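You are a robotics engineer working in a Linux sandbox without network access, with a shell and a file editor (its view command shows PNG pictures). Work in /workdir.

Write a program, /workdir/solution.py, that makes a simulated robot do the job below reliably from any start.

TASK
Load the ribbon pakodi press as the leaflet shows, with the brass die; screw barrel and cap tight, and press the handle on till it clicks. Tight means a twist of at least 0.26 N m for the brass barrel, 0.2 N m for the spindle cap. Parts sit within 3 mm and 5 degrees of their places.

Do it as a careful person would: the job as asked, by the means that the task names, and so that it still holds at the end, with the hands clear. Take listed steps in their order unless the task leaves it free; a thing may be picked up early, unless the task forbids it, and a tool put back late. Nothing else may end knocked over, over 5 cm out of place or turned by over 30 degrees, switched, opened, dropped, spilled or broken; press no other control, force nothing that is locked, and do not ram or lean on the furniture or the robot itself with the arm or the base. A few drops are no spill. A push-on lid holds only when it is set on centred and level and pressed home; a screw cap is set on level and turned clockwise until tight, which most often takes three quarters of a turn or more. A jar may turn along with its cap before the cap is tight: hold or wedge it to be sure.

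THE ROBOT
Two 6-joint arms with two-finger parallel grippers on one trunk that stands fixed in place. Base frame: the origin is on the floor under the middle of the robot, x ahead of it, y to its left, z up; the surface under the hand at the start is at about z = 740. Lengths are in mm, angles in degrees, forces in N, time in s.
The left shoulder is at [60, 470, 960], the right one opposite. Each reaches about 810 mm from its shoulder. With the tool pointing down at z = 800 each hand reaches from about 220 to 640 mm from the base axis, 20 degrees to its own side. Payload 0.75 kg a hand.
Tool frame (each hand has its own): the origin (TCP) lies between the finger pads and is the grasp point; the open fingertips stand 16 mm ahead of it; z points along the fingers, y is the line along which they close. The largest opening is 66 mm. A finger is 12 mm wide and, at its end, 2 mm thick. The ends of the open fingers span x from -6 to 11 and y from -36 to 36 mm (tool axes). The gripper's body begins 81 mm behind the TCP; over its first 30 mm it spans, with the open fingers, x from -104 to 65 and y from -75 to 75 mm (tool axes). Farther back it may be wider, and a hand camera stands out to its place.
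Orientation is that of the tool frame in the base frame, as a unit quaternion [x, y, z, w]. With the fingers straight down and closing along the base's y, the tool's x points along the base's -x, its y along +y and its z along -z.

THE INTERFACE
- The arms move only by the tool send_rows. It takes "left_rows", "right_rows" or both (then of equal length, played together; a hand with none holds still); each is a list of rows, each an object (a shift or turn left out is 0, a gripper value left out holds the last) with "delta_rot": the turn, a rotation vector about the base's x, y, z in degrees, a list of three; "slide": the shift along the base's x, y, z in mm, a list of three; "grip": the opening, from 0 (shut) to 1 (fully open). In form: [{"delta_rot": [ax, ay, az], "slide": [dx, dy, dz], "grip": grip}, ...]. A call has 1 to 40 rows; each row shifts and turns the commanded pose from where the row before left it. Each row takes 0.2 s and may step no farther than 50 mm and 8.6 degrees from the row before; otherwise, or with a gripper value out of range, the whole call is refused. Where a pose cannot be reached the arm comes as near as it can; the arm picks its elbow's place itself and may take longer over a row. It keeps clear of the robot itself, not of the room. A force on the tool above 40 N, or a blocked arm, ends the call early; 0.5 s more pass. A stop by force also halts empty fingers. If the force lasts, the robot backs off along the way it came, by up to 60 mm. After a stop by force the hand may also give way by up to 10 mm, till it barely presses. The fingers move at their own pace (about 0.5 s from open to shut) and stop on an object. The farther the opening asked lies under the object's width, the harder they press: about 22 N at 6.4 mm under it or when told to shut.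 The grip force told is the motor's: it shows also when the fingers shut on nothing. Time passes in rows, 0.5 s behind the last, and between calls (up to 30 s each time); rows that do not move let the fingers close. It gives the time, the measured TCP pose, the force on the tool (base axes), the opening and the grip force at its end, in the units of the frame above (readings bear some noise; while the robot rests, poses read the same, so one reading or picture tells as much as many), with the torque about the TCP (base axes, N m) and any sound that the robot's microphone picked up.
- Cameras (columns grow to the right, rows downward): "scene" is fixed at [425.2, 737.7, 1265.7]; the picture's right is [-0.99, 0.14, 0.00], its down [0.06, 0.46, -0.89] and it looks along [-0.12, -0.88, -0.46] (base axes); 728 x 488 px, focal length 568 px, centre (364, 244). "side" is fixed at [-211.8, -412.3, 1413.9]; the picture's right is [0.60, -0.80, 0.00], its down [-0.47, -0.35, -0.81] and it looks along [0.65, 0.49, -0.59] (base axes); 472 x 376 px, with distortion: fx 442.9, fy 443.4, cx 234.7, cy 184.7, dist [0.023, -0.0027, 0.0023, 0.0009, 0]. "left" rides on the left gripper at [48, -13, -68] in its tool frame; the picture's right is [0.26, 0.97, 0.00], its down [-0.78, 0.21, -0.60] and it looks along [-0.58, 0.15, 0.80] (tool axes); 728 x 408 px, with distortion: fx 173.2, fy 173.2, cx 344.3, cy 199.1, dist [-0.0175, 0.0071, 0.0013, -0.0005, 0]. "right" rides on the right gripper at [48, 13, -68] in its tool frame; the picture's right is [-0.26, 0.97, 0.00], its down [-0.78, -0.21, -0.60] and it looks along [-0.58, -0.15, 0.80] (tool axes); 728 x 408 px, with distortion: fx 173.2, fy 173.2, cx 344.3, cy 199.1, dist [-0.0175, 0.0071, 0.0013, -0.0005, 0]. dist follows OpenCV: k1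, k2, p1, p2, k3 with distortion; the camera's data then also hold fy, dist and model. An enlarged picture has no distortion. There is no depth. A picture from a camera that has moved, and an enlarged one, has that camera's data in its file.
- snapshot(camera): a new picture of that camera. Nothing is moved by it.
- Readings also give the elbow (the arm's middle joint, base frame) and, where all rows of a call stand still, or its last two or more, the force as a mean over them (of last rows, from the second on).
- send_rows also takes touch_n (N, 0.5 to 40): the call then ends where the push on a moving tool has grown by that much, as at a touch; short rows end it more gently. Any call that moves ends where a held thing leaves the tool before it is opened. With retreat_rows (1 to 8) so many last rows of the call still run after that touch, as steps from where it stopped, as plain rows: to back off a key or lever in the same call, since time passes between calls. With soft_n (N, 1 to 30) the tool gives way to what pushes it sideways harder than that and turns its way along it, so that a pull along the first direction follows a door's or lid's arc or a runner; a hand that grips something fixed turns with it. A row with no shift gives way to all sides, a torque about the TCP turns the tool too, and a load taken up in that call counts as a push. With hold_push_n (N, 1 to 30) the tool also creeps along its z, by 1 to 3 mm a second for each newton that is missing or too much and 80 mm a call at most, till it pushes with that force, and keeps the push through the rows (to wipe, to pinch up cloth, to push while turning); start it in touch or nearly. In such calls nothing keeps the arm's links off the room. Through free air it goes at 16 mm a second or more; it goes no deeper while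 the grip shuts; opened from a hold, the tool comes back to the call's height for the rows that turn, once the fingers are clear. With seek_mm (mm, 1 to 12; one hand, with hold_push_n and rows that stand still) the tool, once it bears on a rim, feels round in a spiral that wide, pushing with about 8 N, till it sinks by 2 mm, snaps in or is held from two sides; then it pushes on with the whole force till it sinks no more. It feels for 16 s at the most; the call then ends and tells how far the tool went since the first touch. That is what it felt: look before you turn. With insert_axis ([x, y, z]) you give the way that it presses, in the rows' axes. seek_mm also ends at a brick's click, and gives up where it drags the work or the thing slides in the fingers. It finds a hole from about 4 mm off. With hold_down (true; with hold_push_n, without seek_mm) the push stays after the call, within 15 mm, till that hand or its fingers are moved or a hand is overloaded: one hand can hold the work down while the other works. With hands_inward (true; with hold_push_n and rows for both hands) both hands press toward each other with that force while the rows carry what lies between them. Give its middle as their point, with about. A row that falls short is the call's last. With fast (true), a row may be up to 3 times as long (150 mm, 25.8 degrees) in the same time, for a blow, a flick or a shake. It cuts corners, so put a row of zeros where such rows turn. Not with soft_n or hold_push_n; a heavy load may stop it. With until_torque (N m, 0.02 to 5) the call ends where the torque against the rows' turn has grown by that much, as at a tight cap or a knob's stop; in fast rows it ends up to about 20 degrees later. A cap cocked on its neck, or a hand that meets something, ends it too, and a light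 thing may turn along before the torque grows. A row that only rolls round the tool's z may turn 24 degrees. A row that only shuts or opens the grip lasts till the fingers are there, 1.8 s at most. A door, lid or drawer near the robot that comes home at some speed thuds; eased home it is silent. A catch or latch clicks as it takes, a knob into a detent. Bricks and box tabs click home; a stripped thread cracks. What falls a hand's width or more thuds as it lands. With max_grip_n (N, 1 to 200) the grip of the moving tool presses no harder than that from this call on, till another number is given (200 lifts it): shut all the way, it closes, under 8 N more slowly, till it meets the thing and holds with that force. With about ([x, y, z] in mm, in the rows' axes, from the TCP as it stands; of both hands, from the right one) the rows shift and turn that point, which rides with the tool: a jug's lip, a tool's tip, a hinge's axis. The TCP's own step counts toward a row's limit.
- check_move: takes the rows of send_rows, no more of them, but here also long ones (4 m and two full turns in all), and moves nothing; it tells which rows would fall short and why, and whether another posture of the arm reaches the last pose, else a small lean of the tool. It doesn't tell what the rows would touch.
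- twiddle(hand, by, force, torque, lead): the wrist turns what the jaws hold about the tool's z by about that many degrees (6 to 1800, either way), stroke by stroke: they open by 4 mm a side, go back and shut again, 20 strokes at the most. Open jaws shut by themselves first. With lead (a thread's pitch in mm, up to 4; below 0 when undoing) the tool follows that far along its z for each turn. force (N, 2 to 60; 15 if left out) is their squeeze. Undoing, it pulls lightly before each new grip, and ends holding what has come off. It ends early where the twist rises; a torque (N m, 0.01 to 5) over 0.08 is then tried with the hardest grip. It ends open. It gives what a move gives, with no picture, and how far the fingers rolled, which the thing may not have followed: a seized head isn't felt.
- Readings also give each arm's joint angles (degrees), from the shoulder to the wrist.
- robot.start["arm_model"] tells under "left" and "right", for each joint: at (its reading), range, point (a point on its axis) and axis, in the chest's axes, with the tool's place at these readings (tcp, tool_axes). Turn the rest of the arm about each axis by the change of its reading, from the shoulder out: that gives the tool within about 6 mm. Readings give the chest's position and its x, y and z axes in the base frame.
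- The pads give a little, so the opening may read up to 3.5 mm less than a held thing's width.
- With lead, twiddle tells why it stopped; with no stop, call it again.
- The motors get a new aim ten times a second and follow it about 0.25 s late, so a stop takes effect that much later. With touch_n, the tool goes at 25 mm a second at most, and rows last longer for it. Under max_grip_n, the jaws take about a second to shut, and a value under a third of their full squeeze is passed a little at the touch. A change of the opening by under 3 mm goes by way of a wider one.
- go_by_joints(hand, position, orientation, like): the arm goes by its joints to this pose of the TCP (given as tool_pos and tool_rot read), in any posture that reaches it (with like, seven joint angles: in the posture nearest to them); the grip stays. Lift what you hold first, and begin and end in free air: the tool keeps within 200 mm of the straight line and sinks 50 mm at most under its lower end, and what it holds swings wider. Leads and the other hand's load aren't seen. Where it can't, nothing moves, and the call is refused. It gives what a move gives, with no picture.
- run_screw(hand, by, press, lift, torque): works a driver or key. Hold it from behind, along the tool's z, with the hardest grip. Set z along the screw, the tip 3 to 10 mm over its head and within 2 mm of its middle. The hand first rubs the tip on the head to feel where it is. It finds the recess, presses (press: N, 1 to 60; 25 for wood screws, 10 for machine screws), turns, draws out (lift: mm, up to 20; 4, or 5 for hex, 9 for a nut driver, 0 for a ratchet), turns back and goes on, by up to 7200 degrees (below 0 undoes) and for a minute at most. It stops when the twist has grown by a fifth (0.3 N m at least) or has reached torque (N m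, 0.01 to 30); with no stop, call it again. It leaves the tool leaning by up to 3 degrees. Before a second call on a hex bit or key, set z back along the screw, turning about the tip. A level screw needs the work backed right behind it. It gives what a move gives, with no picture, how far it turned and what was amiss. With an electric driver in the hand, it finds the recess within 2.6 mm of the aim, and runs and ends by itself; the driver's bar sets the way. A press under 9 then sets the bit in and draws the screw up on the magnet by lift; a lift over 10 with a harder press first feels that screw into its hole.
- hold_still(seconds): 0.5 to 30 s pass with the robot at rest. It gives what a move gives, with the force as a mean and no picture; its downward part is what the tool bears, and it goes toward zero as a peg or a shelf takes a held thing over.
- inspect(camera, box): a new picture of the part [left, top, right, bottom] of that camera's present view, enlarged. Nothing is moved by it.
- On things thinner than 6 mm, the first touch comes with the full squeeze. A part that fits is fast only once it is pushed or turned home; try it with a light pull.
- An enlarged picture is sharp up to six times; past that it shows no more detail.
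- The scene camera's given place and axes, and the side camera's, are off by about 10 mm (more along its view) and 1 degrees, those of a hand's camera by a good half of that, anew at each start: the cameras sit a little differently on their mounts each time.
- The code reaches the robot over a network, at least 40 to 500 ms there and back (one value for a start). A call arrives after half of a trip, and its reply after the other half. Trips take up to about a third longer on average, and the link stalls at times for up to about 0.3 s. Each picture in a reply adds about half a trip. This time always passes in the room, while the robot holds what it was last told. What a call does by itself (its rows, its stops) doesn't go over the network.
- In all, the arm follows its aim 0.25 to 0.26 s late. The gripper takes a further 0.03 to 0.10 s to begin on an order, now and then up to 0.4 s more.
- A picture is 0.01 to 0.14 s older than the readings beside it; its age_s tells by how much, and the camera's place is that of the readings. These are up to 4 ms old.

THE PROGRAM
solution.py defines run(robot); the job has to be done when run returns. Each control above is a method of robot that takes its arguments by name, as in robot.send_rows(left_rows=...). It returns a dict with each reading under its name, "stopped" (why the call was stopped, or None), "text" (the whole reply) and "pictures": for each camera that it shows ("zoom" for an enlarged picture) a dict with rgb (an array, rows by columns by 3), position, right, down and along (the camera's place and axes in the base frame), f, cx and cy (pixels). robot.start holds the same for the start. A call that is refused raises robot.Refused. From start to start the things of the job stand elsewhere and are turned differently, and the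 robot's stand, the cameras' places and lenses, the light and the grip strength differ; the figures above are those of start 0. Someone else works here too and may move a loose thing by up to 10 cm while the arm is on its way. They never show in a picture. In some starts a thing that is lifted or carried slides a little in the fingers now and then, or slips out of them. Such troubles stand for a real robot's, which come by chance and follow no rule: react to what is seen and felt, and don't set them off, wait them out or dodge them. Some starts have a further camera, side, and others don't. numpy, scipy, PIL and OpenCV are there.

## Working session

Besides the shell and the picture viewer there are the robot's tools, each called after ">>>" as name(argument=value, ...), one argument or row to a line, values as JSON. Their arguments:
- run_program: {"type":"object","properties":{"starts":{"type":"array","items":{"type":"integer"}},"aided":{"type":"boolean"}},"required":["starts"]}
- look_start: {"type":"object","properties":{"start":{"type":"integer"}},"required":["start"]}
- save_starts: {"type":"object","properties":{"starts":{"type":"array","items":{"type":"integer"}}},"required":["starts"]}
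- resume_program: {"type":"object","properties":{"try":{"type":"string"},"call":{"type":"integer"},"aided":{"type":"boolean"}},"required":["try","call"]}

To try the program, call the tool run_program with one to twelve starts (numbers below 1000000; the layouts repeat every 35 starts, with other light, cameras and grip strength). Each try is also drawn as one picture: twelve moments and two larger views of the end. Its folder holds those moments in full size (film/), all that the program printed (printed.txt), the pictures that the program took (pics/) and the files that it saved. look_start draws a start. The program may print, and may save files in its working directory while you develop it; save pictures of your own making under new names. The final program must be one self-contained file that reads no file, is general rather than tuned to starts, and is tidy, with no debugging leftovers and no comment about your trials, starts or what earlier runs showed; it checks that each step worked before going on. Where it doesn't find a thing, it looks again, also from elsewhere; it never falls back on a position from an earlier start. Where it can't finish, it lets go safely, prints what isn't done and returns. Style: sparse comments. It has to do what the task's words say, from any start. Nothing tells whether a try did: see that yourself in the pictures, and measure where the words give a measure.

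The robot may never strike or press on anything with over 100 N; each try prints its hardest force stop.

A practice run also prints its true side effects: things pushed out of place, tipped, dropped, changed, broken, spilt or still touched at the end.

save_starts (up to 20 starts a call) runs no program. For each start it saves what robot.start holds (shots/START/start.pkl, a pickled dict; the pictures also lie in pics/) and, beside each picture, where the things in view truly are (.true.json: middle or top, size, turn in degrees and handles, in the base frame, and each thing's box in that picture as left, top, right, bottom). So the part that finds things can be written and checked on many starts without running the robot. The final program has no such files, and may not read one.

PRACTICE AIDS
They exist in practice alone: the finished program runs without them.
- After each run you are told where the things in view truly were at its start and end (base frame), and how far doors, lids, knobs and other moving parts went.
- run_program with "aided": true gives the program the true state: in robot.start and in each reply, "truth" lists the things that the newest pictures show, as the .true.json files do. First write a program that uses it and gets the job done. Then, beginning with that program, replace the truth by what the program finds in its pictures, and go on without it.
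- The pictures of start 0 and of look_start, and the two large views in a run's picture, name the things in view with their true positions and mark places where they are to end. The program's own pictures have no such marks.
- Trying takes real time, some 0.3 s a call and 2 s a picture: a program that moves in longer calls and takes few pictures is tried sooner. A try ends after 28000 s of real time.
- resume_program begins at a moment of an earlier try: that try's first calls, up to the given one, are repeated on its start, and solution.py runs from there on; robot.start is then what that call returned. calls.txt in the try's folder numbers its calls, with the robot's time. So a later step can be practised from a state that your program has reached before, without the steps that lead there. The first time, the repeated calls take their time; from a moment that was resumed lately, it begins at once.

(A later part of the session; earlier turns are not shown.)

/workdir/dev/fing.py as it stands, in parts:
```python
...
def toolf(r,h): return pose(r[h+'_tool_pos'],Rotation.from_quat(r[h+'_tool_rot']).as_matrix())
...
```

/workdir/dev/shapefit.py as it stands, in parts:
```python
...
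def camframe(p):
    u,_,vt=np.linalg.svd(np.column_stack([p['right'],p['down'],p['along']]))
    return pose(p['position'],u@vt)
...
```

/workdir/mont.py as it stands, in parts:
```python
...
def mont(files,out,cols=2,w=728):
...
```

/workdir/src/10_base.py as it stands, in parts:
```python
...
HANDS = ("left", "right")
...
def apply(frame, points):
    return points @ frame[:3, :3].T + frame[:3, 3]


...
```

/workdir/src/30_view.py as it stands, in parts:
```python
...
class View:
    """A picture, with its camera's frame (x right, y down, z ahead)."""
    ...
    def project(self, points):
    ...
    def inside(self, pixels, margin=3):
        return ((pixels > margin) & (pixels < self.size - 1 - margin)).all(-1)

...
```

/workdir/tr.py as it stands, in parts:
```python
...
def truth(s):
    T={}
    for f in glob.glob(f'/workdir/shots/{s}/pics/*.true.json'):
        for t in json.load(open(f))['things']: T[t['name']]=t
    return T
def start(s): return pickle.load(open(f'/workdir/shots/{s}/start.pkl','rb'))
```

```bash
cd /workdir && cat dev/fing.py dev/fing2.py dev/err.py dev/lay.py tr.py mont.py && cat solution.py
```

```text
from shapefit import *
class Wire:
    def __init__(s,segs,sp=1.0):
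        P=[];T=[]
        for a,b,n in segs:
            a=np.array(a,float);b=np.array(b,float)
            P.append(a+np.outer((np.arange(n)+.5)/n,b-a));T.append(np.tile(unit(b-a),(n,1)))
        s.P=np.vstack(P);s.T=np.vstack(T)
    def edges(s,eye): return s.P,s.T
def m_f(w,xa=6,xc=-6,t=2,kx=.12,ky=.42,kc=.12,kcy=0.,yi=0.,zc=16.):
    S=[]
    for s in(1,-1):
        A=np.array([xa,s*(w+yi+t),16]);B=np.array([xa,s*(w+yi),16]);C=np.array([xc,s*(w+yi),zc])
        S+=[(A,A+32*np.array([kx,s*ky,-1]),30),(A,B,3)]
        if w>20: S+=[(B,C,14),(C,C+50*np.array([-kc,s*kcy,-1]),40)]
    return Wire(S)
def toolf(r,h): return pose(r[h+'_tool_pos'],Rotation.from_quat(r[h+'_tool_rot']).as_matrix())
if __name__=='__main__':
    G=[]
    for d in sorted(glob.glob('/workdir/runs/00[57]*')):
        L=pickle.load(open(d+'/log.pkl','rb'))
        for h in HANDS:
            E=[e for e in L if e[0]=='zoom' and e[1]==h and e[2]=='finger']
            G.append([(View(e[3],inv(toolf(e[4],h))@camframe(e[3])),e[4][h+'_width']/2) for e in E])
    ims=[]
    for g in G[:8]:
        v,w=g[-1];F,s=fit(v,m_f(w),pose(),5,.5);print(F[:3,3],rotvec(F),s,v.frame[:3,3])
        ims.append(draw(v,[(m_f(w),F)],1,0.5))
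    mont(ims[:6],'/tmp/a.png',2,728)
from fing import *
def m_f(w,xa=4.7,xc=-6,t=2,kx=.25,ky=.42,kc=.12,kcy=0.,yi=0.,zc=16.,kb=.25,xb=4.7):
    S=[]
    for s in(1,-1):
        A=np.array([xa,s*(w+yi+t),16]);B=np.array([xa,s*(w+yi),16]);C=np.array([xc,s*(w+yi),zc])
        S+=[(A,A+40*np.array([kx,s*ky,-1]),36),(A,B,3)]
        if w>14: S+=[(B,C,14),(C,C+50*np.array([-kc,s*kcy,-1]),40)]
        B2=np.array([xb,s*(w+yi),16])
        if w>25: S+=[(B2+24*np.array([kb,s*kcy,-1]),B2+50*np.array([kb,s*kcy,-1]),16)]
    return Wire(S)
G=[]
for d in sorted(glob.glob('/workdir/runs/00[57]*')):
    L=pickle.load(open(d+'/log.pkl','rb'))
    for h in HANDS:
        E=[e for e in L if e[0]=='zoom' and e[1]==h and e[2]=='finger']
        M=inv(toolf(E[-1][4],h))@camframe(E[-1][3])
        G.append([(View(e[3],M),e[4][h+'_width']/2) for e in E])
par=defaults(m_f);del par['w']
Fs=[fit(g[-1][0],m_f(g[-1][1]),pose(),5,.5)[0] for g in G]
free=['xa','kx','ky','kc','kcy','yi','kb','xb']
for it,width in enumerate([8,8,6,6,5,4,4,3,3,2,2,2,4,3,2,2,1.5,1.5,1.5,1.5]):
    if it==12: Fs=[fit(g[-1][0],m_f(g[-1][1],**par),pose(),5,.5)[0] for g in G]
    n0=len(free);H=np.zeros((n0+6*len(G),)*2);r=np.zeros(len(H));H[:n0,:n0]=np.diag([1000 if k[0]=='k' else 1 for k in free]);sc=[]
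    for i,g in enumerate(G):
        F=Fs[i];idx=np.r_[:n0,n0+6*i:n0+6*i+6]
        st=np.repeat([5,.4],3)**-2.;H[idx[n0:],idx[n0:]]+=st;r[idx[n0:]]-=st*np.r_[F[:3,3],rotvec(F)]
        for v,w in g:
            sh=m_f(w,**par);P=apply(F,sh.P);ok=v.inside(v.project(P))
            pts,px,n=outline(v,sh,F);off,wt=v.crossings(px,n,int(3*width)+2)
            b=wt*np.exp(-.5*(off/(width*.7))**2);sc.append(b.max(1).mean());b/=(0.3+b.sum(1,keepdims=True))*width**2
            M=[(apply(F,m_f(w,**{**par,k:par[k]+1e-3}).P)[ok]-pts)/1e-3 for k in free]+[*np.eye(3),*(np.cross(a,pts-F[:3,3])*np.pi/180 for a in np.eye(3))]
            J=np.array([((v.project(pts+.001*m)-px)*n).sum(1)/.001 for m in M]).T
            H[np.ix_(idx,idx)]+=(J.T*b.sum(1))@J;r[idx]+=J.T@(b*off).sum(1)
    dx=np.linalg.solve(H,r)
    for k,x in zip(free,dx):par[k]+=x
    for i in range(len(G)): c=dx[n0+6*i:][:6];Fs[i]=shifted(turned(Fs[i],c[3:],Fs[i][:3,3]),c[:3])
print({k:round(float(x),3) for k,x in par.items()});print(np.array(sc))
A=np.array([np.r_[F[:3,3],rotvec(F)] for F in Fs]);print(A,A.mean(0),A.std(0))
mont([draw(G[i][j][0],[(m_f(G[i][j][1],**par),Fs[i])],1,.5) for i,j in((0,2),(5,1))],'/tmp/a.png',2,728)
pickle.dump([inv(F)@g[0][0].frame for F,g in zip(Fs,G)],open('/tmp/mounts.pkl','wb'))
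from fing import *
from lib0 import fk
Ms=pickle.load(open('/tmp/mounts.pkl','rb'));sh=m_stand();i=-1
D=[]
for d in sorted(glob.glob('/workdir/runs/00[57]*')):
    L=pickle.load(open(d+'/log.pkl','rb'));T={t['name']:t for t in L[0][1]['truth']};S=tframe(T['press stand'])
    for h in HANDS:
        i+=1;M=pose([4.6,0,0])@Ms[i]
        if '007' not in d: continue
        rows=[]
        for e in L:
            if e[0]=='zoom' and e[1]==h and e[2] in('press stand','jitter'):
                Tr=toolf(e[4],h);v=View(e[3],Tr@M);F,s=fit(v,sh,S,10,3)
                Tt=S@inv(F)@Tr;er=np.r_[Tt[:3,3]-Tr[:3,3],rotvec(Tt@inv(Tr))]
                q=e[4][h+'_joint angles'];p,R,J=fk(L[0][1]['arm_model'][h],q)
                if s>.45: rows.append((q,er,J,Tr))
                if ('32' in d or '41' in d and h=='left') and len(rows)<12: print(h[0],'%.2f'%s,er.round(1),np.linalg.solve(J,er).round(1),np.round(np.delete(q,2)),(p-Tr[:3,3]).round(1))
        D.append((d,h,rows))
pickle.dump(D,open('/tmp/err.pkl','wb'))
for d,h,rows in D: print(d[-7:],h,np.mean([r[1] for r in rows],0),np.std([r[1] for r in rows[:7]],0),np.std([r[1] for r in rows[7:]],0))
import sys; sys.path.insert(0,'/workdir')
from tr import *
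import cv2
names=['press stand','slotted die','brass barrel','dough roll','brass piston','spindle cap','cross handle']
ims=[]
for s in range(35):
    T=truth(s);o=[]
    im=np.full((200,290,3),255,np.uint8)
    P=lambda p:(int(145-p[1]/4),int(205-p[0]/4))
    for sy in(470,-470):
        cv2.circle(im,P((60,sy)),int(580/4),(200,200,200));cv2.circle(im,P((60,sy)),int(520/4),(255,200,200))
    for n,t in T.items():
        c=np.array(t['centre'][:2]);y=np.radians(t['yaw'])
        if n=='press stand':
            c=c+22*np.array([np.sin(y),-np.cos(y)])
            for k in range(3):
                a=y+np.pi/2+k*2*np.pi/3; cv2.line(im,P(c),P(c+100*np.array([np.cos(a),np.sin(a)])),(0,0,0),4)
            cv2.circle(im,P(c),9,(0,0,0),-1)
        elif n in('die rest','cross handle','leaflet'):
            R=np.array([[np.cos(y),-np.sin(y)],[np.sin(y),np.cos(y)]])
            cv2.polylines(im,[np.array([P(c+R@(np.array(t['size'][:2])*k/2)) for k in([1,1],[1,-1],[-1,-1],[-1,1])])],True,(0,0,200))
        else:
            cv2.circle(im,P(c),int(t['size'][0]/8),(0,140,200),1); cv2.putText(im,{'slotted die':'d','brass barrel':'B','dough roll':'R','brass piston':'p','spindle cap':'C'}.get(n,''),(P(c)[0]-4,P(c)[1]+4),0,0.4,(0,0,0))
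        T[n]['c']=c
    cv2.putText(im,str(s),(3,14),0,0.5,(0,0,0));cv2.rectangle(im,(0,0),(289,199),(0,0,0));ims.append(im)
    if __name__=='__main__': print(s,' | '.join('%3d %3d'%(np.linalg.norm(T[n]['c']-[60,470]),np.linalg.norm(T[n]['c']-[60,-470])) for n in names))
from mont import mont
mont(ims,'/tmp/a.png',7,290)
import json,glob,pickle,numpy as np
def truth(s):
    T={}
    for f in glob.glob(f'/workdir/shots/{s}/pics/*.true.json'):
        for t in json.load(open(f))['things']: T[t['name']]=t
    return T
def start(s): return pickle.load(open(f'/workdir/shots/{s}/start.pkl','rb'))
import sys,cv2,numpy as np
def mont(files,out,cols=2,w=728):
    ims=[cv2.imread(f) if isinstance(f,str) else f for f in files]
    ims=[cv2.resize(i,(w,int(round(i.shape[0]*w/i.shape[1]))),interpolation=cv2.INTER_AREA if w<i.shape[1] else cv2.INTER_CUBIC) for i in ims]
    h=max(i.shape[0] for i in ims)
    rows=(len(ims)+cols-1)//cols
    M=np.zeros((rows*h,cols*w,3),np.uint8)
    for k,i in enumerate(ims):
        i=i.copy()
        if isinstance(files[k],str): cv2.putText(i,'/'.join(files[k].split('/')[-3::2])[-30:],(3,12),0,0.4,(0,255,255),1)
        M[k//cols*h:k//cols*h+i.shape[0],k%cols*w:k%cols*w+w]=i
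    cv2.imwrite(out,M)
if __name__=='__main__':
    mont(sys.argv[4:],sys.argv[1],int(sys.argv[2]),int(sys.argv[3]))
"""Loads the ribbon pakodi press: die, barrel, dough, piston, spindle cap, handle.

The parts are found by fitting their known shapes to the hand cameras' pictures, and every
grasp and insertion is steered by such fits. Lengths are in mm, angles in degrees.
"""
import cv2
import numpy as np
from scipy.spatial import ConvexHull
from scipy.spatial.transform import Rotation

X, Y, Z = np.eye(3)
HANDS = ("left", "right")


class Trouble(Exception):
    """A step did not work out."""


# ---------------------------------------------------------------- geometry

def norm(v):
    return np.linalg.norm(v, axis=-1)


def unit(v):
    v = np.asarray(v, float)
    return v / np.maximum(norm(v), 1e-9)[..., None]


def rot(vector):
    return Rotation.from_rotvec(vector, degrees=True).as_matrix()


def rotvec(matrix):
    return Rotation.from_matrix(matrix[..., :3, :3]).as_rotvec(degrees=True)


def pose(position=(0, 0, 0), rotation=np.eye(3)):
    frame = np.eye(4)
    frame[:3, :3], frame[:3, 3] = rotation, position
    return frame


def inv(frame):
    return np.linalg.inv(frame)


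def apply(frame, points):
    return points @ frame[:3, :3].T + frame[:3, 3]


def shifted(frame, shift):
    return pose(shift) @ frame


def turned(frame, vector, about):
    rotation = rot(vector)
    return pose(about - rotation @ about, rotation) @ frame


def swing(a, b):
    """The shortest turn that takes direction a to direction b."""
    cross = np.cross(a, b)
    return unit(cross) * np.degrees(np.arctan2(norm(cross), np.dot(a, b)))


def heading(v):
    return np.degrees(np.arctan2(v[1], v[0]))


def wrap(angle, period=360.0):
    return (angle + period / 2) % period - period / 2


# ---------------------------------------------------------------- arms

class Linkage:
    """An arm's kinematics: waist, shoulder, elbow, forearm roll, wrist bend, tool roll."""

    AXES = (Z, Y, Y, Z, Y, Z)

    def __init__(self, start, hand):
        model = start["arm_model"][hand]
        shoulder, elbow, wrist = np.array(model["point"])[[1, 3, 5]]
        self.shoulder = shoulder + start["chest position"]
        self.upper, self.fore, self.hand = norm(elbow - shoulder), norm(wrist - elbow), norm(model["tcp"] - wrist)

    def frames(self, joints):
        frames = [pose(self.shoulder)]
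        turns = rot(np.array(self.AXES) * joints[:, None])
        for turn, length in zip(turns, (0, self.upper, self.fore, 0, 0, self.hand)):
            frames.append(frames[-1] @ pose(turn[:, 2] * length, turn))
        return frames

    def tool(self, joints):
        return self.frames(joints)[-1]

    def jacobian(self, joints, point=None):
        """Shift of the point (the TCP by default) and turn of the tool for a degree of each joint."""
        frames = self.frames(joints)
        point = frames[-1][:3, 3] if point is None else point
        axes = np.array([f[:3, :3] @ a for f, a in zip(frames, self.AXES)])
        arms = point - np.array([f[:3, 3] for f in frames[:-1]])
        return np.c_[np.radians(np.cross(axes, arms)), axes].T

    def joints(self, tool):
        """The elbow-up posture for one tool frame or many; out of reach, the elbow reads 0."""
        x, y, z = np.moveaxis(tool[..., :3, 3] - self.hand * tool[..., :3, 2] - self.shoulder, -1, 0)
        cosine = (x * x + y * y + z * z - self.upper ** 2 - self.fore ** 2) / (2 * self.upper * self.fore)
        waist, elbow = np.arctan2(y, x), np.arccos(np.clip(cosine, -1, 1))
        shoulder = np.arctan2(np.hypot(x, y), z) - np.arctan2(self.fore * np.sin(elbow),
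                                                              self.upper + self.fore * np.cos(elbow))
        forearm = Rotation.from_euler("ZY", np.stack([waist, shoulder + elbow], -1))
        m = forearm.inv().as_matrix() @ tool[..., :3, :3]
        return np.degrees(np.stack([waist, shoulder, elbow, np.arctan2(m[..., 1, 2], m[..., 0, 2]),
                                    np.arccos(np.clip(m[..., 2, 2], -1, 1)),
                                    np.arctan2(m[..., 2, 1], -m[..., 2, 0])], -1))


def leaning(azimuth, lean):
    """Tool axes that point down and lean toward the azimuth, with the camera underneath."""
    return rot(Z * azimuth) @ rot(Y * (180 - lean))


import sys; sys.path.insert(0,'/workdir/dev')
from lib0 import Rig
def run(robot):
    g=Rig(robot);rng=np.random.default_rng(1)
    for h,s in(('right',-1),('left',1)): g.go(h,[400,s*400,1050],leaning(0,30))
    for h,s in(('left',1),('right',-1)):
        K=Linkage(robot.start,h)
        T=pose([620,s*250,1010],leaning(-s*20,35));T[0,3]=520;q0=K.joints(T);print(q0)
        q=q0.copy()
        for i in range(50):
            q=q0+rng.normal(0,1.5,6) if i%5==0 else q+rng.normal(0,0.4,6)*(i%5!=4)
            T=K.tool(q);g.go(h,T[:3,3],T[:3,:3],wait=[0,2,4][i//5%3])
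        g.go(h,[400,s*400,1050],leaning(0,30))
    print(g.go('left',[900,400,1050])['text'])
    g.save()
```

View /workdir/start0/pics/000_scene.png

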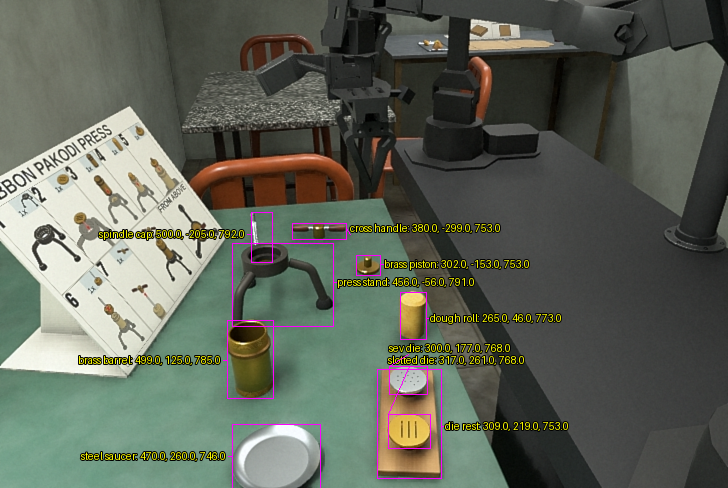

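```bash
cd /workdir && python3 dev/lay.py && ls runs/007_start13 runs/007_start13/film && python3 -c "
from tr import *
import pprint
pprint.pprint(truth(0))
s=start(0)
print(s.keys()); print(s['text'][:1500])
"
```

```text
0 673 587 | 331 774 | 558 739 | 470 555 | 668 398 | 805 513 | 832 362
1 573 480 | 285 773 | 581 678 | 290 893 | 762 322 | 745 532 | 835 431
2 714 601 | 347 768 | 491 572 | 569 723 | 850 597 | 654 448 | 864 384
3 537 505 | 250 782 | 483 761 | 438 673 | 776 449 | 791 318 | 643 590
4 692 507 | 473 695 | 604 666 | 384 764 | 1013 378 | 1015 491 | 843 385
5 664 641 | 355 803 | 557 533 | 527 741 | 685 446 | 863 444 | 829 361
6 646 631 | 419 751 | 575 732 | 516 537 | 899 495 | 800 534 | 724 402
7 660 520 | 359 679 | 560 672 | 246 791 | 775 266 | 850 370 | 689 332
8 706 674 | 426 788 | 581 742 | 541 1022 | 958 612 | 860 485 | 778 407
9 557 719 | 328 756 | 533 557 | 507 846 | 480 544 | 761 580 | 646 446
10 698 525 | 322 809 | 510 612 | 307 944 | 552 499 | 872 418 | 795 296
11 659 526 | 379 737 | 639 750 | 593 936 | 963 284 | 837 285 | 904 435
12 688 594 | 397 752 | 579 1044 | 565 720 | 899 622 | 823 488 | 807 367
13 550 630 | 298 887 | 460 815 | 540 903 | 841 533 | 831 377 | 719 425
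14 697 694 | 385 788 | 536 796 | 372 881 | 578 551 | 899 641 | 949 523
15 485 579 | 272 812 | 380 790 | 443 826 | 725 591 | 693 399 | 818 331
16 650 426 | 320 736 | 485 639 | 303 838 | 987 442 | 839 328 | 858 211
17 601 522 | 348 811 | 646 693 | 596 974 | 694 615 | 839 434 | 773 391
18 695 585 | 381 792 | 629 768 | 543 702 | 927 597 | 607 494 | 797 406
19 556 598 | 236 888 | 315 685 | 379 1067 | 726 326 | 429 568 | 632 393
20 571 562 | 341 821 | 715 689 | 374 927 | 586 777 | 722 458 | 931 543
21 675 578 | 357 712 | 557 770 | 482 816 | 629 412 | 792 352 | 793 461
22 574 797 | 385 960 | 600 583 | 561 921 | 792 541 | 844 619 | 668 537
23 630 614 | 381 703 | 557 906 | 553 553 | 626 466 | 828 479 | 893 342
24 427 611 | 228 926 | 458 791 | 415 1011 | 712 511 | 565 647 | 701 340
25 677 504 | 395 682 | 550 705 | 403 870 | 813 274 | 563 464 | 942 331
26 708 575 | 445 632 | 371 863 | 601 442 | 891 477 | 925 276 | 821 389
27 544 638 | 315 907 | 609 765 | 535 864 | 814 568 | 701 684 | 668 461
28 534 731 | 282 914 | 363 711 | 487 1050 | 465 622 | 638 563 | 799 628
29 672 638 | 352 844 | 523 739 | 409 657 | 670 440 | 813 574 | 808 439
30 729 512 | 451 662 | 318 847 | 511 946 | 821 329 | 682 392 | 971 400
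31 716 607 | 405 765 | 604 493 | 380 915 | 902 364 | 778 405 | 893 552
32 545 595 | 338 809 | 564 789 | 556 866 | 859 379 | 712 439 | 935 379
33 670 632 | 344 881 | 454 661 | 568 844 | 827 448 | 850 577 | 762 379
34 755 671 | 395 873 | 596 760 | 507 1010 | 661 458 | 522 640 | 795 388
runs/007_start13:
calls.txt
film
film.png
log.pkl
pics
printed.txt
solution.py

runs/007_start13/film:
00_0s.png
01_11s.png
02_28s.png
03_40s.png
04_52s.png
05_69s.png
06_80s.png
07_95s.png
08_107s.png
09_119s.png
10_141s.png
11_156s.png
{'brass barrel': {'box': [314, 173, 342, 216],
                  'centre': [499.0, 125.0, 785.0],
                  'foot_top_z': [740.0, 830.0],
                  'name': 'brass barrel',
                  'size': [56.0, 56.0, 90.0],
                  'tilt': 0,
                  'yaw': 45.0},
 'brass piston': {'box': [141, 1, 184, 47],
                  'centre': [302.0, -153.0, 753.0],
                  'foot_top_z': [740.0, 766.0],
                  'name': 'brass piston',
                  'size': [43.0, 43.0, 26.0],
                  'tilt': 0,
                  'yaw': -23.0},
 'cross handle': {'box': [-2, -11, 78, 99],
                  'centre': [380.0, -299.0, 753.0],
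                  'foot_top_z': [740.0, 766.0],
                  'name': 'cross handle',
                  'size': [108.0, 24.0, 26.0],
                  'tilt': 0,
                  'yaw': 170.0},
 'die rest': {'box': [352, 60, 449, 144],
              'centre': [309.0, 219.0, 753.0],
              'foot_top_z': [740.0, 766.0],
              'name': 'die rest',
              'size': [170.0, 70.0, 26.0],
              'tilt': 0,
              'yaw': -101.0},
 'dough roll': {'box': [290, 15, 323, 59],
                'centre': [265.0, 46.0, 773.0],
                'foot_top_z': [740.0, 806.0],
                'name': 'dough roll',
                'size': [38.0, 38.0, 66.0],
                'tilt': 0,
                'yaw': 101.0},
 'press stand': {'box': [197, 104, 286, 199],
                 'centre': [456.0, -56.0, 791.0],
                 'foot_top_z': [740.0, 842.0],
                 'name': 'press stand',
                 'size': [180.0, 160.0, 102.0],
                 'tilt': 0,
                 'yaw': 86.0},
 'sev die': {'box': [370, 79, 400, 113],
             'centre': [300.0, 177.0, 768.0],
             'foot_top_z': [766.0, 770.0],
             'name': 'sev die',
             'size': [49.0, 49.0, 4.0],
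             'tilt': 0,
             'yaw': -101.0},
 'slotted die': {'box': [410, 106, 438, 135],
                 'centre': [317.0, 261.0, 768.0],
                 'foot_top_z': [766.0, 770.0],
                 'name': 'slotted die',
                 'size': [49.0, 49.0, 4.0],
                 'tilt': 0,
                 'yaw': -101.0},
 'spindle cap': {'box': [109, 135, 184, 175],
                 'centre': [500.0, -205.0, 792.0],
                 'foot_top_z': [740.0, 845.0],
                 'name': 'spindle cap',
                 'size': [59.0, 59.0, 105.0],
                 'tilt': 0,
                 'yaw': 3.0},
 'steel saucer': {'box': [366, 166, 408, 203],
                  'centre': [470.0, 260.0, 746.0],
                  'foot_top_z': [740.0, 752.0],
                  'name': 'steel saucer',
                  'size': [100.0, 100.0, 12.0],
                  'tilt': 0,
                  'yaw': -90.0}}
dict_keys(['stopped', 'text', 'clock', 'left_tool_pos', 'left_tool_rot', 'left_wrist_force', 'left_moment', 'left_width', 'left_gripper_force', 'left_joint angles', 'left_elbow', 'right_tool_pos', 'right_tool_rot', 'right_wrist_force', 'right_moment', 'right_width', 'right_gripper_force', 'right_joint angles', 'right_elbow', 'chest position', 'chest axes', 'pictures', 'arm_model'])
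clock: 0.0
left_tool_pos: [339.2, 96.2, 1028.2]
left_tool_rot: [0.003, 1.0, 0.007, -0.005]
left_wrist_force: [0.3, -0.3, 0.6]
left_moment: [0.02, -0.02, -0.01]
left_width: 65.9
left_gripper_force: 0.0
left_joint angles: [53.3, 22.6, 0.0, 64.7, 0.0, 93.7, 52.9]
left_elbow: [161.9, 333.1, 1214.0]
right_tool_pos: [293.5, -197.5, 1101.0]
right_tool_rot: [-0.002, 1.0, -0.004, -0.004]
right_wrist_force: [0.6, 0.8, -0.3]
right_moment: [-0.02, 0.03, 0.0]
right_width: 65.9
right_gripper_force: 0.0
right_joint angles: [49.4, 0.9, 0.0, 81.1, 0.1, 98.7, 49.1]
right_elbow: [102.1, -420.9, 1259.0]
chest position: [-0.1, 0.1, 960.0]
chest axes: [[1.0, 0.0, 0.0], [0.0, 1.0, 0.0], [0.0, 0.0, 1.0]]
```

View /tmp/a.png

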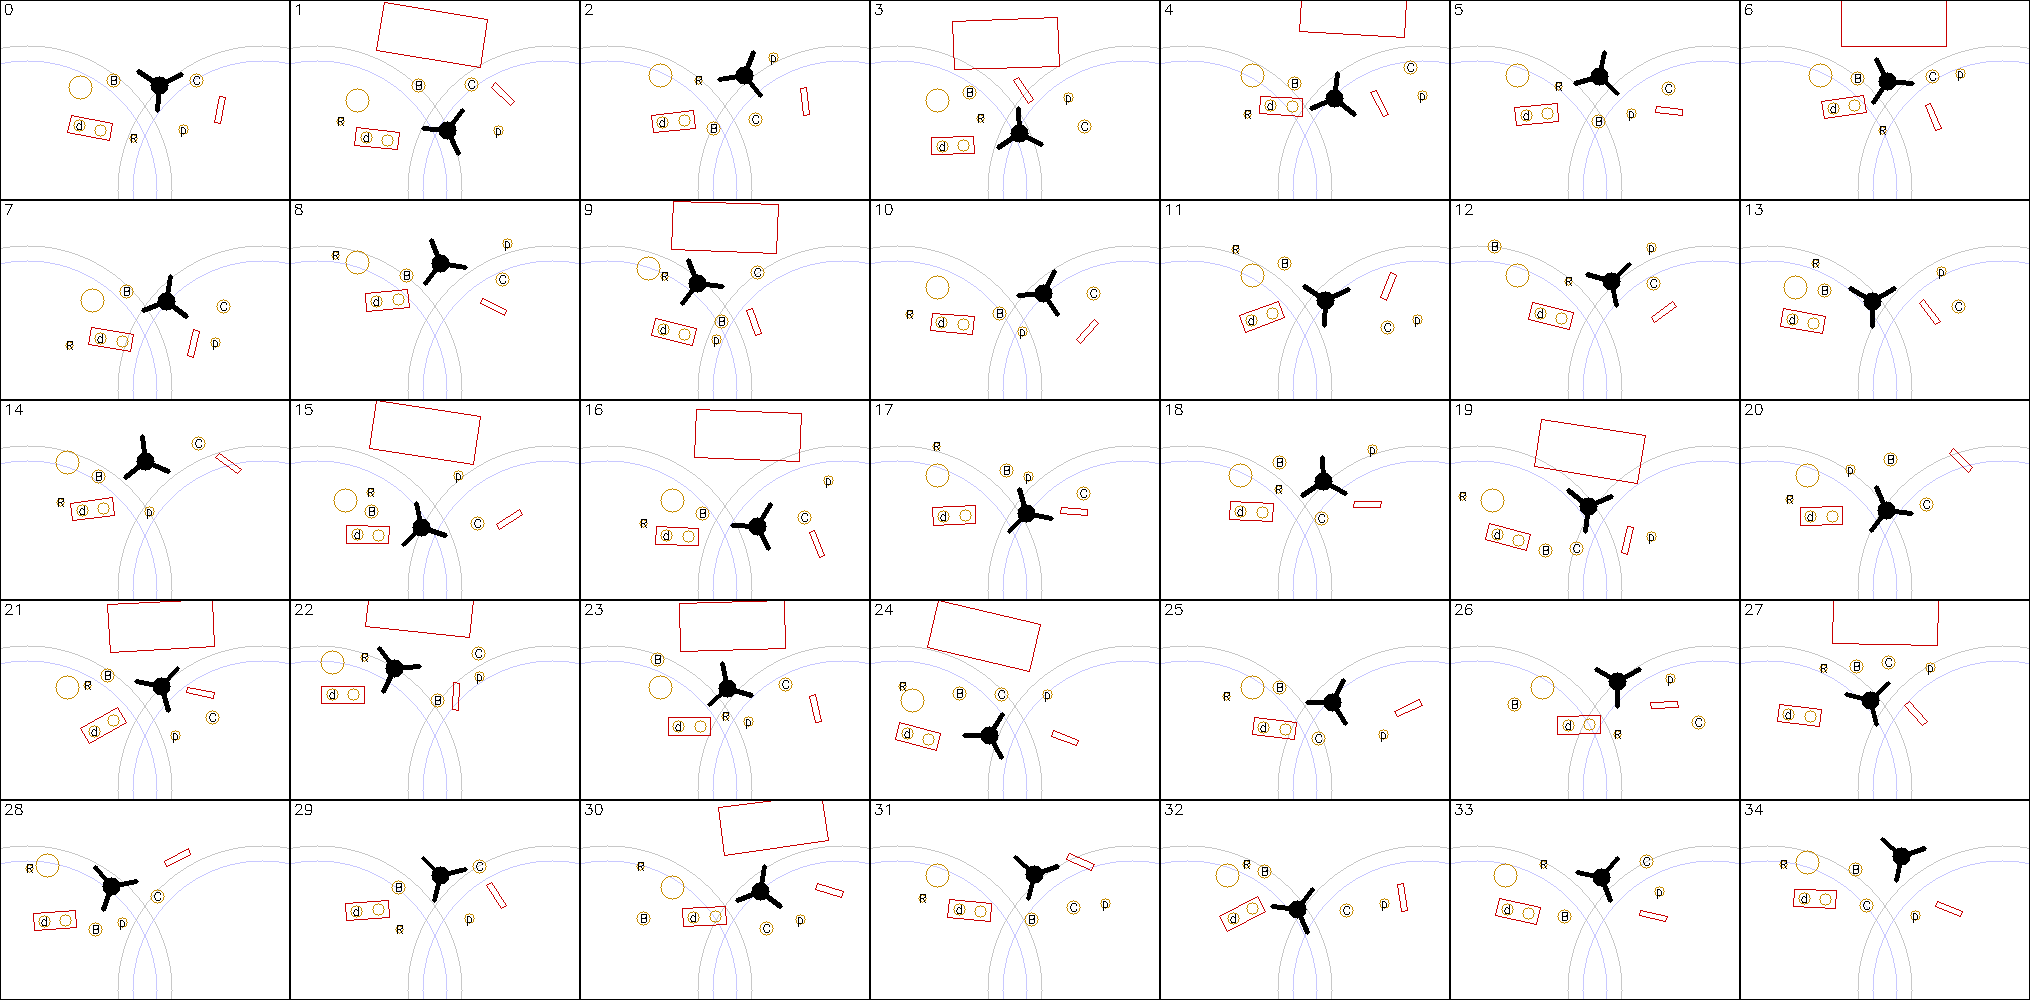

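```bash
cd /workdir && python3 -c "
from tr import *
import pprint
s=start(0)
print({k:v for k,v in s.items() if k.startswith('left')})
print({k:v for k,v in s['pictures']['left'].items() if k!='rgb'})
for h in ('left','right'): print(s['arm_model'][h])
L=pickle.load(open('runs/007_start13/log.pkl','rb'))
for e in L:
    if e[0]=='zoom': print({k:(v if k!='rgb' else v.shape) for k,v in e[3].items()});break
print(set(e[3]['rgb'].shape for e in L if e[0]=='zoom'))
"; cat runs/007_start13/solution.py | tail -40; ls runs/003_start0/pics runs/004_start0/pics runs/006_start1/pics | head -80
```

```text
{'left_tool_pos': [339.2, 96.2, 1028.2], 'left_tool_rot': [0.003, 1.0, 0.007, -0.005], 'left_wrist_force': [0.3, -0.3, 0.6], 'left_moment': [0.02, -0.02, -0.01], 'left_width': 65.9, 'left_gripper_force': 0.0, 'left_joint angles': [53.3, 22.6, 0.0, 64.7, 0.0, 93.7, 52.9], 'left_elbow': [161.9, 333.1, 1214.0]}
{'position': array([ 292.6,   81.9, 1096.8]), 'right': array([-0.2521,  0.9676,  0.0157]), 'down': array([0.7825, 0.1943, 0.5916]), 'along': array([ 0.5694,  0.1615, -0.8061]), 'f': 173.2, 'cx': 344.3, 'cy': 199.1, 'fy': 173.2, 'dist': array([-0.0175,  0.0071,  0.0013, -0.0005,  0.    ]), 'model': 'radial', 'age_s': 0.035}
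{'at': [53.26, 22.63, 0.0, 64.7, 0.02, 93.66, 52.94], 'range': [[-175.0, 175.0], [-104.0, 70.0], [0.0, 0.0], [2.0, 178.0], [-175.0, 175.0], [-105.0, 126.0], [-175.0, 175.0]], 'point': [[60.0, 470.0, -48.0], [60.0, 470.0, 0.0], [60.0, 470.0, 0.0], [161.9, 333.4, 254.0], [281.5, 173.3, 263.3], [341.2, 93.3, 267.9], [340.1, 94.7, 163.2]], 'axis': [[0.0, 0.0, -1.0], [0.8013, 0.5982, 0.0], [0.0, 0.0, 0.0], [0.8013, 0.5982, 0.0], [-0.5976, 0.8005, -0.0464], [0.8013, 0.5982, -0.0003], [0.0107, -0.0138, 0.9998]], 'slides': [False, False, False, False, False, False, False], 'tcp': [339.2, 96.1, 68.2], 'tool_axes': [[-0.9999, 0.0047, 0.0099], [0.0048, 0.9999, 0.0138], [-0.0099, 0.0138, -0.9999]]}
{'at': [49.39, 0.85, 0.0, 81.14, 0.06, 98.65, 49.14], 'range': [[-175.0, 175.0], [-104.0, 70.0], [0.0, 0.0], [2.0, 178.0], [-175.0, 175.0], [-105.0, 126.0], [-175.0, 175.0]], 'point': [[60.0, -470.0, -48.1], [60.0, -470.0, 0.0], [60.0, -470.0, 0.0], [101.7, -421.4, 299.1], [230.6, -271.1, 326.9], [295.0, -195.9, 340.9], [294.2, -196.7, 236.1]], 'axis': [[0.0, 0.0, 1.0], [-0.7592, 0.6509, 0.0], [0.0, 0.0, 0.0], [-0.7592, 0.6509, 0.0], [0.6445, 0.7518, 0.1393], [-0.7593, 0.6508, 0.001], [-0.0081, -0.0079, -0.9999]], 'slides': [False, False, False, False, False, False, False], 'tcp': [293.5, -197.5, 141.1], 'tool_axes': [[-1.0, -0.0037, 0.0073], [-0.0038, 1.0, -0.0079], [-0.0073, -0.0079, -0.9999]]}
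{'position': array([ 398.8,  487.1, 1018.3]), 'right': array([-0.2589,  0.9659, -0.0075]), 'down': array([0.7787, 0.2132, 0.5901]), 'along': array([ 0.5716,  0.1469, -0.8073]), 'f': 520.2, 'cx': 364.3, 'cy': 232.6, 'age_s': 0.037, 'rgb': (409, 728, 3)}
{(409, 728, 3), (488, 728, 3)}
import sys; sys.path.insert(0,'/workdir/dev')
from lib0 import *
def run(robot):
    g=Rig(robot)
    rng=np.random.default_rng(0)
    park={'left':[300,380,1080],'right':[300,-380,1080]}
    for h in park: g.go(h,park[h],DOWN)
    for h,names in (('left',['slotted die','brass barrel','dough roll','press stand']),('right',['brass piston','spindle cap','cross handle','press stand'])):
        sh=np.array([60,470 if h=='left' else -470])
        g.go(h,[450,500 if h=='left' else -250,950],DOWN)
        for gr in (0.1,0.5,1):
            g.go(h,grip=gr); g.snap(h,'finger'); g.zoom(h,[344-120,190-67,344+120,190+67],'finger')
        for n in names:
            t=g.T[n];c=np.array(t['centre']);top=t['foot_top_z'][1]
            if n=='press stand': y=np.radians(t['yaw']);c[:2]+=22*np.array([np.sin(y),-np.cos(y)])
            az=np.degrees(np.arctan2(*(c[:2]-sh)[::-1]))
            views=[(0,25,30),(20,42,25)] if n!='press stand' else [(y,42,30) for y in (-45,-22,0,22,45)]+[(0,55,40),(0,30,100)]
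            for k,(yaw,th,dz) in enumerate(views):
                R=rv([0,0,az+yaw])@rv([0,-th,0])@DOWN
                if k==0: g.go(h,[c[0],c[1],960],R)
                g.go(h,[c[0],c[1],max(top+dz,850)],R,wait=2)
                p=g.snap(h,n)
                uv,z=proj(p,c+[0,0,20*(n=='press stand')]); r=(np.linalg.norm(t['size'])*0.45+8)/z[0]*173*(0.8 if n=='press stand' else 1)
                u,v=uv[0]
                g.zoom(h,[max(0,u-r),max(0,v-r),min(727,u+r),min(407,max(v+r,30))],n)
                if n=='spindle cap':
                    (u,v),=proj(p,[c[0],c[1],top-6])[0];g.zoom(h,[u-30,v-30,u+30,v+30],'tip')
            if n=='press stand':
                for i in range(25):
                    g.go(h,np.array([c[0],c[1],920])+rng.normal(0,5,3),rv(rng.normal(0,1,3))@rv([0,0,az])@rv([0,-42,0])@DOWN,wait=3)
                    if i<8:g.zoom(h,[194,0,494,170],'jitter')
            g.go(h,[c[0],c[1],960])
        g.go(h,park[h],DOWN)
    p=robot.start['pictures']['scene']
    for n in ['slotted die','brass barrel','dough roll','press stand','brass piston','spindle cap','cross handle']:
        t=g.T[n];uv,z=proj(p,t['centre']);u,v=uv[0];r=(np.linalg.norm(t['size'])*0.4+15)/z[0]*p['f']
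        g.zoom('scene',[max(0,u-r),max(0,v-r),min(727,u+r),min(487,v+r)],n)
    g.save()
runs/003_start0/pics:
000_left.json
000_left.png
000_right.json
000_right.png
000_scene.json
000_scene.png
000_side.json
000_side.png
001_zoom.json
001_zoom.png
002_zoom.json
002_zoom.png
003_zoom.json
003_zoom.png
004_zoom.json
004_zoom.png
005_zoom.json
005_zoom.png
006_zoom.json
006_zoom.png
007_zoom.json
007_zoom.png
008_zoom.json
008_zoom.png
009_zoom.json
009_zoom.png
010_zoom.json
010_zoom.png
011_zoom.json
011_zoom.png
012_zoom.json
012_zoom.png
013_zoom.json
013_zoom.png
014_zoom.json
014_zoom.png
015_zoom.json
015_zoom.png
016_zoom.json
016_zoom.png
017_zoom.json
017_zoom.png
018_zoom.json
018_zoom.png

runs/004_start0/pics:
000_left.json
000_left.png
000_right.json
000_right.png
000_scene.json
000_scene.png
000_side.json
000_side.png
039_left.json
039_left.png
042_left.json
042_left.png
043_zoom.json
043_zoom.png
044_right.json
044_right.png
045_zoom.json
045_zoom.png
047_left.json
047_left.png
048_zoom.json
048_zoom.png
049_right.json
049_right.png
050_zoom.json
050_zoom.png
052_left.json
052_left.png
053_zoom.json
053_zoom.png
054_right.json
054_right.png
055_zoom.json
```

```bash
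cd /workdir && python3 - <<'E'
import sys; sys.path.insert(0,'dev')
from fing import *
from tr import start
ims=[]
def body(w=33):
    B=[]
    for s in (1,-1):
        B+=[(3.5,s*(w+2),11,6),(2.5,s*(w+5),-3,10),(1,s*(w+9),-24,16),(0,s*(w+14),-54,23),(0,s*56,-94,22)]
    B+=[(0,0,-98,32),(50,0,-82,25),(-68,0,-112,40),(-20,0,-135,40),(0,0,-195,38)]
    return np.array(B)
for s in (0,3,7,12,20,25):
    S=start(s)
    for cam in ('scene','side'):
        if cam not in S['pictures']: continue
        p=S['pictures'][cam];v=View(p,camframe(p))
        for h in HANDS:
            T=toolf(S,h);B=body();P=apply(T,B[:,:3]);px=v.project(P)
            if not v.inside(px[:-1],5).all(): continue
            im=cv2.resize((255*(v.rgb[...,::-1]/255.)**.55).astype('uint8'),None,fx=4,fy=4,interpolation=cv2.INTER_CUBIC)
            R=B[:,3]*v.f[0]/((P-v.eye)@v.frame[:3,2])
            for u,r in zip(px,R): cv2.circle(im,tuple(int(x) for x in u*4+1.5),int(r*4),(0,255,255),1)
            c=v.project(apply(T,np.array([-15,0,-90.])))*4;r=int(R[-2]*4*3.4)
            ims.append(cv2.getRectSubPix(im,(2*r,2*r),tuple(c)))
print(len(ims))
mont(ims[:8],'/tmp/a.png',4,400)
E
```

```text
18
```

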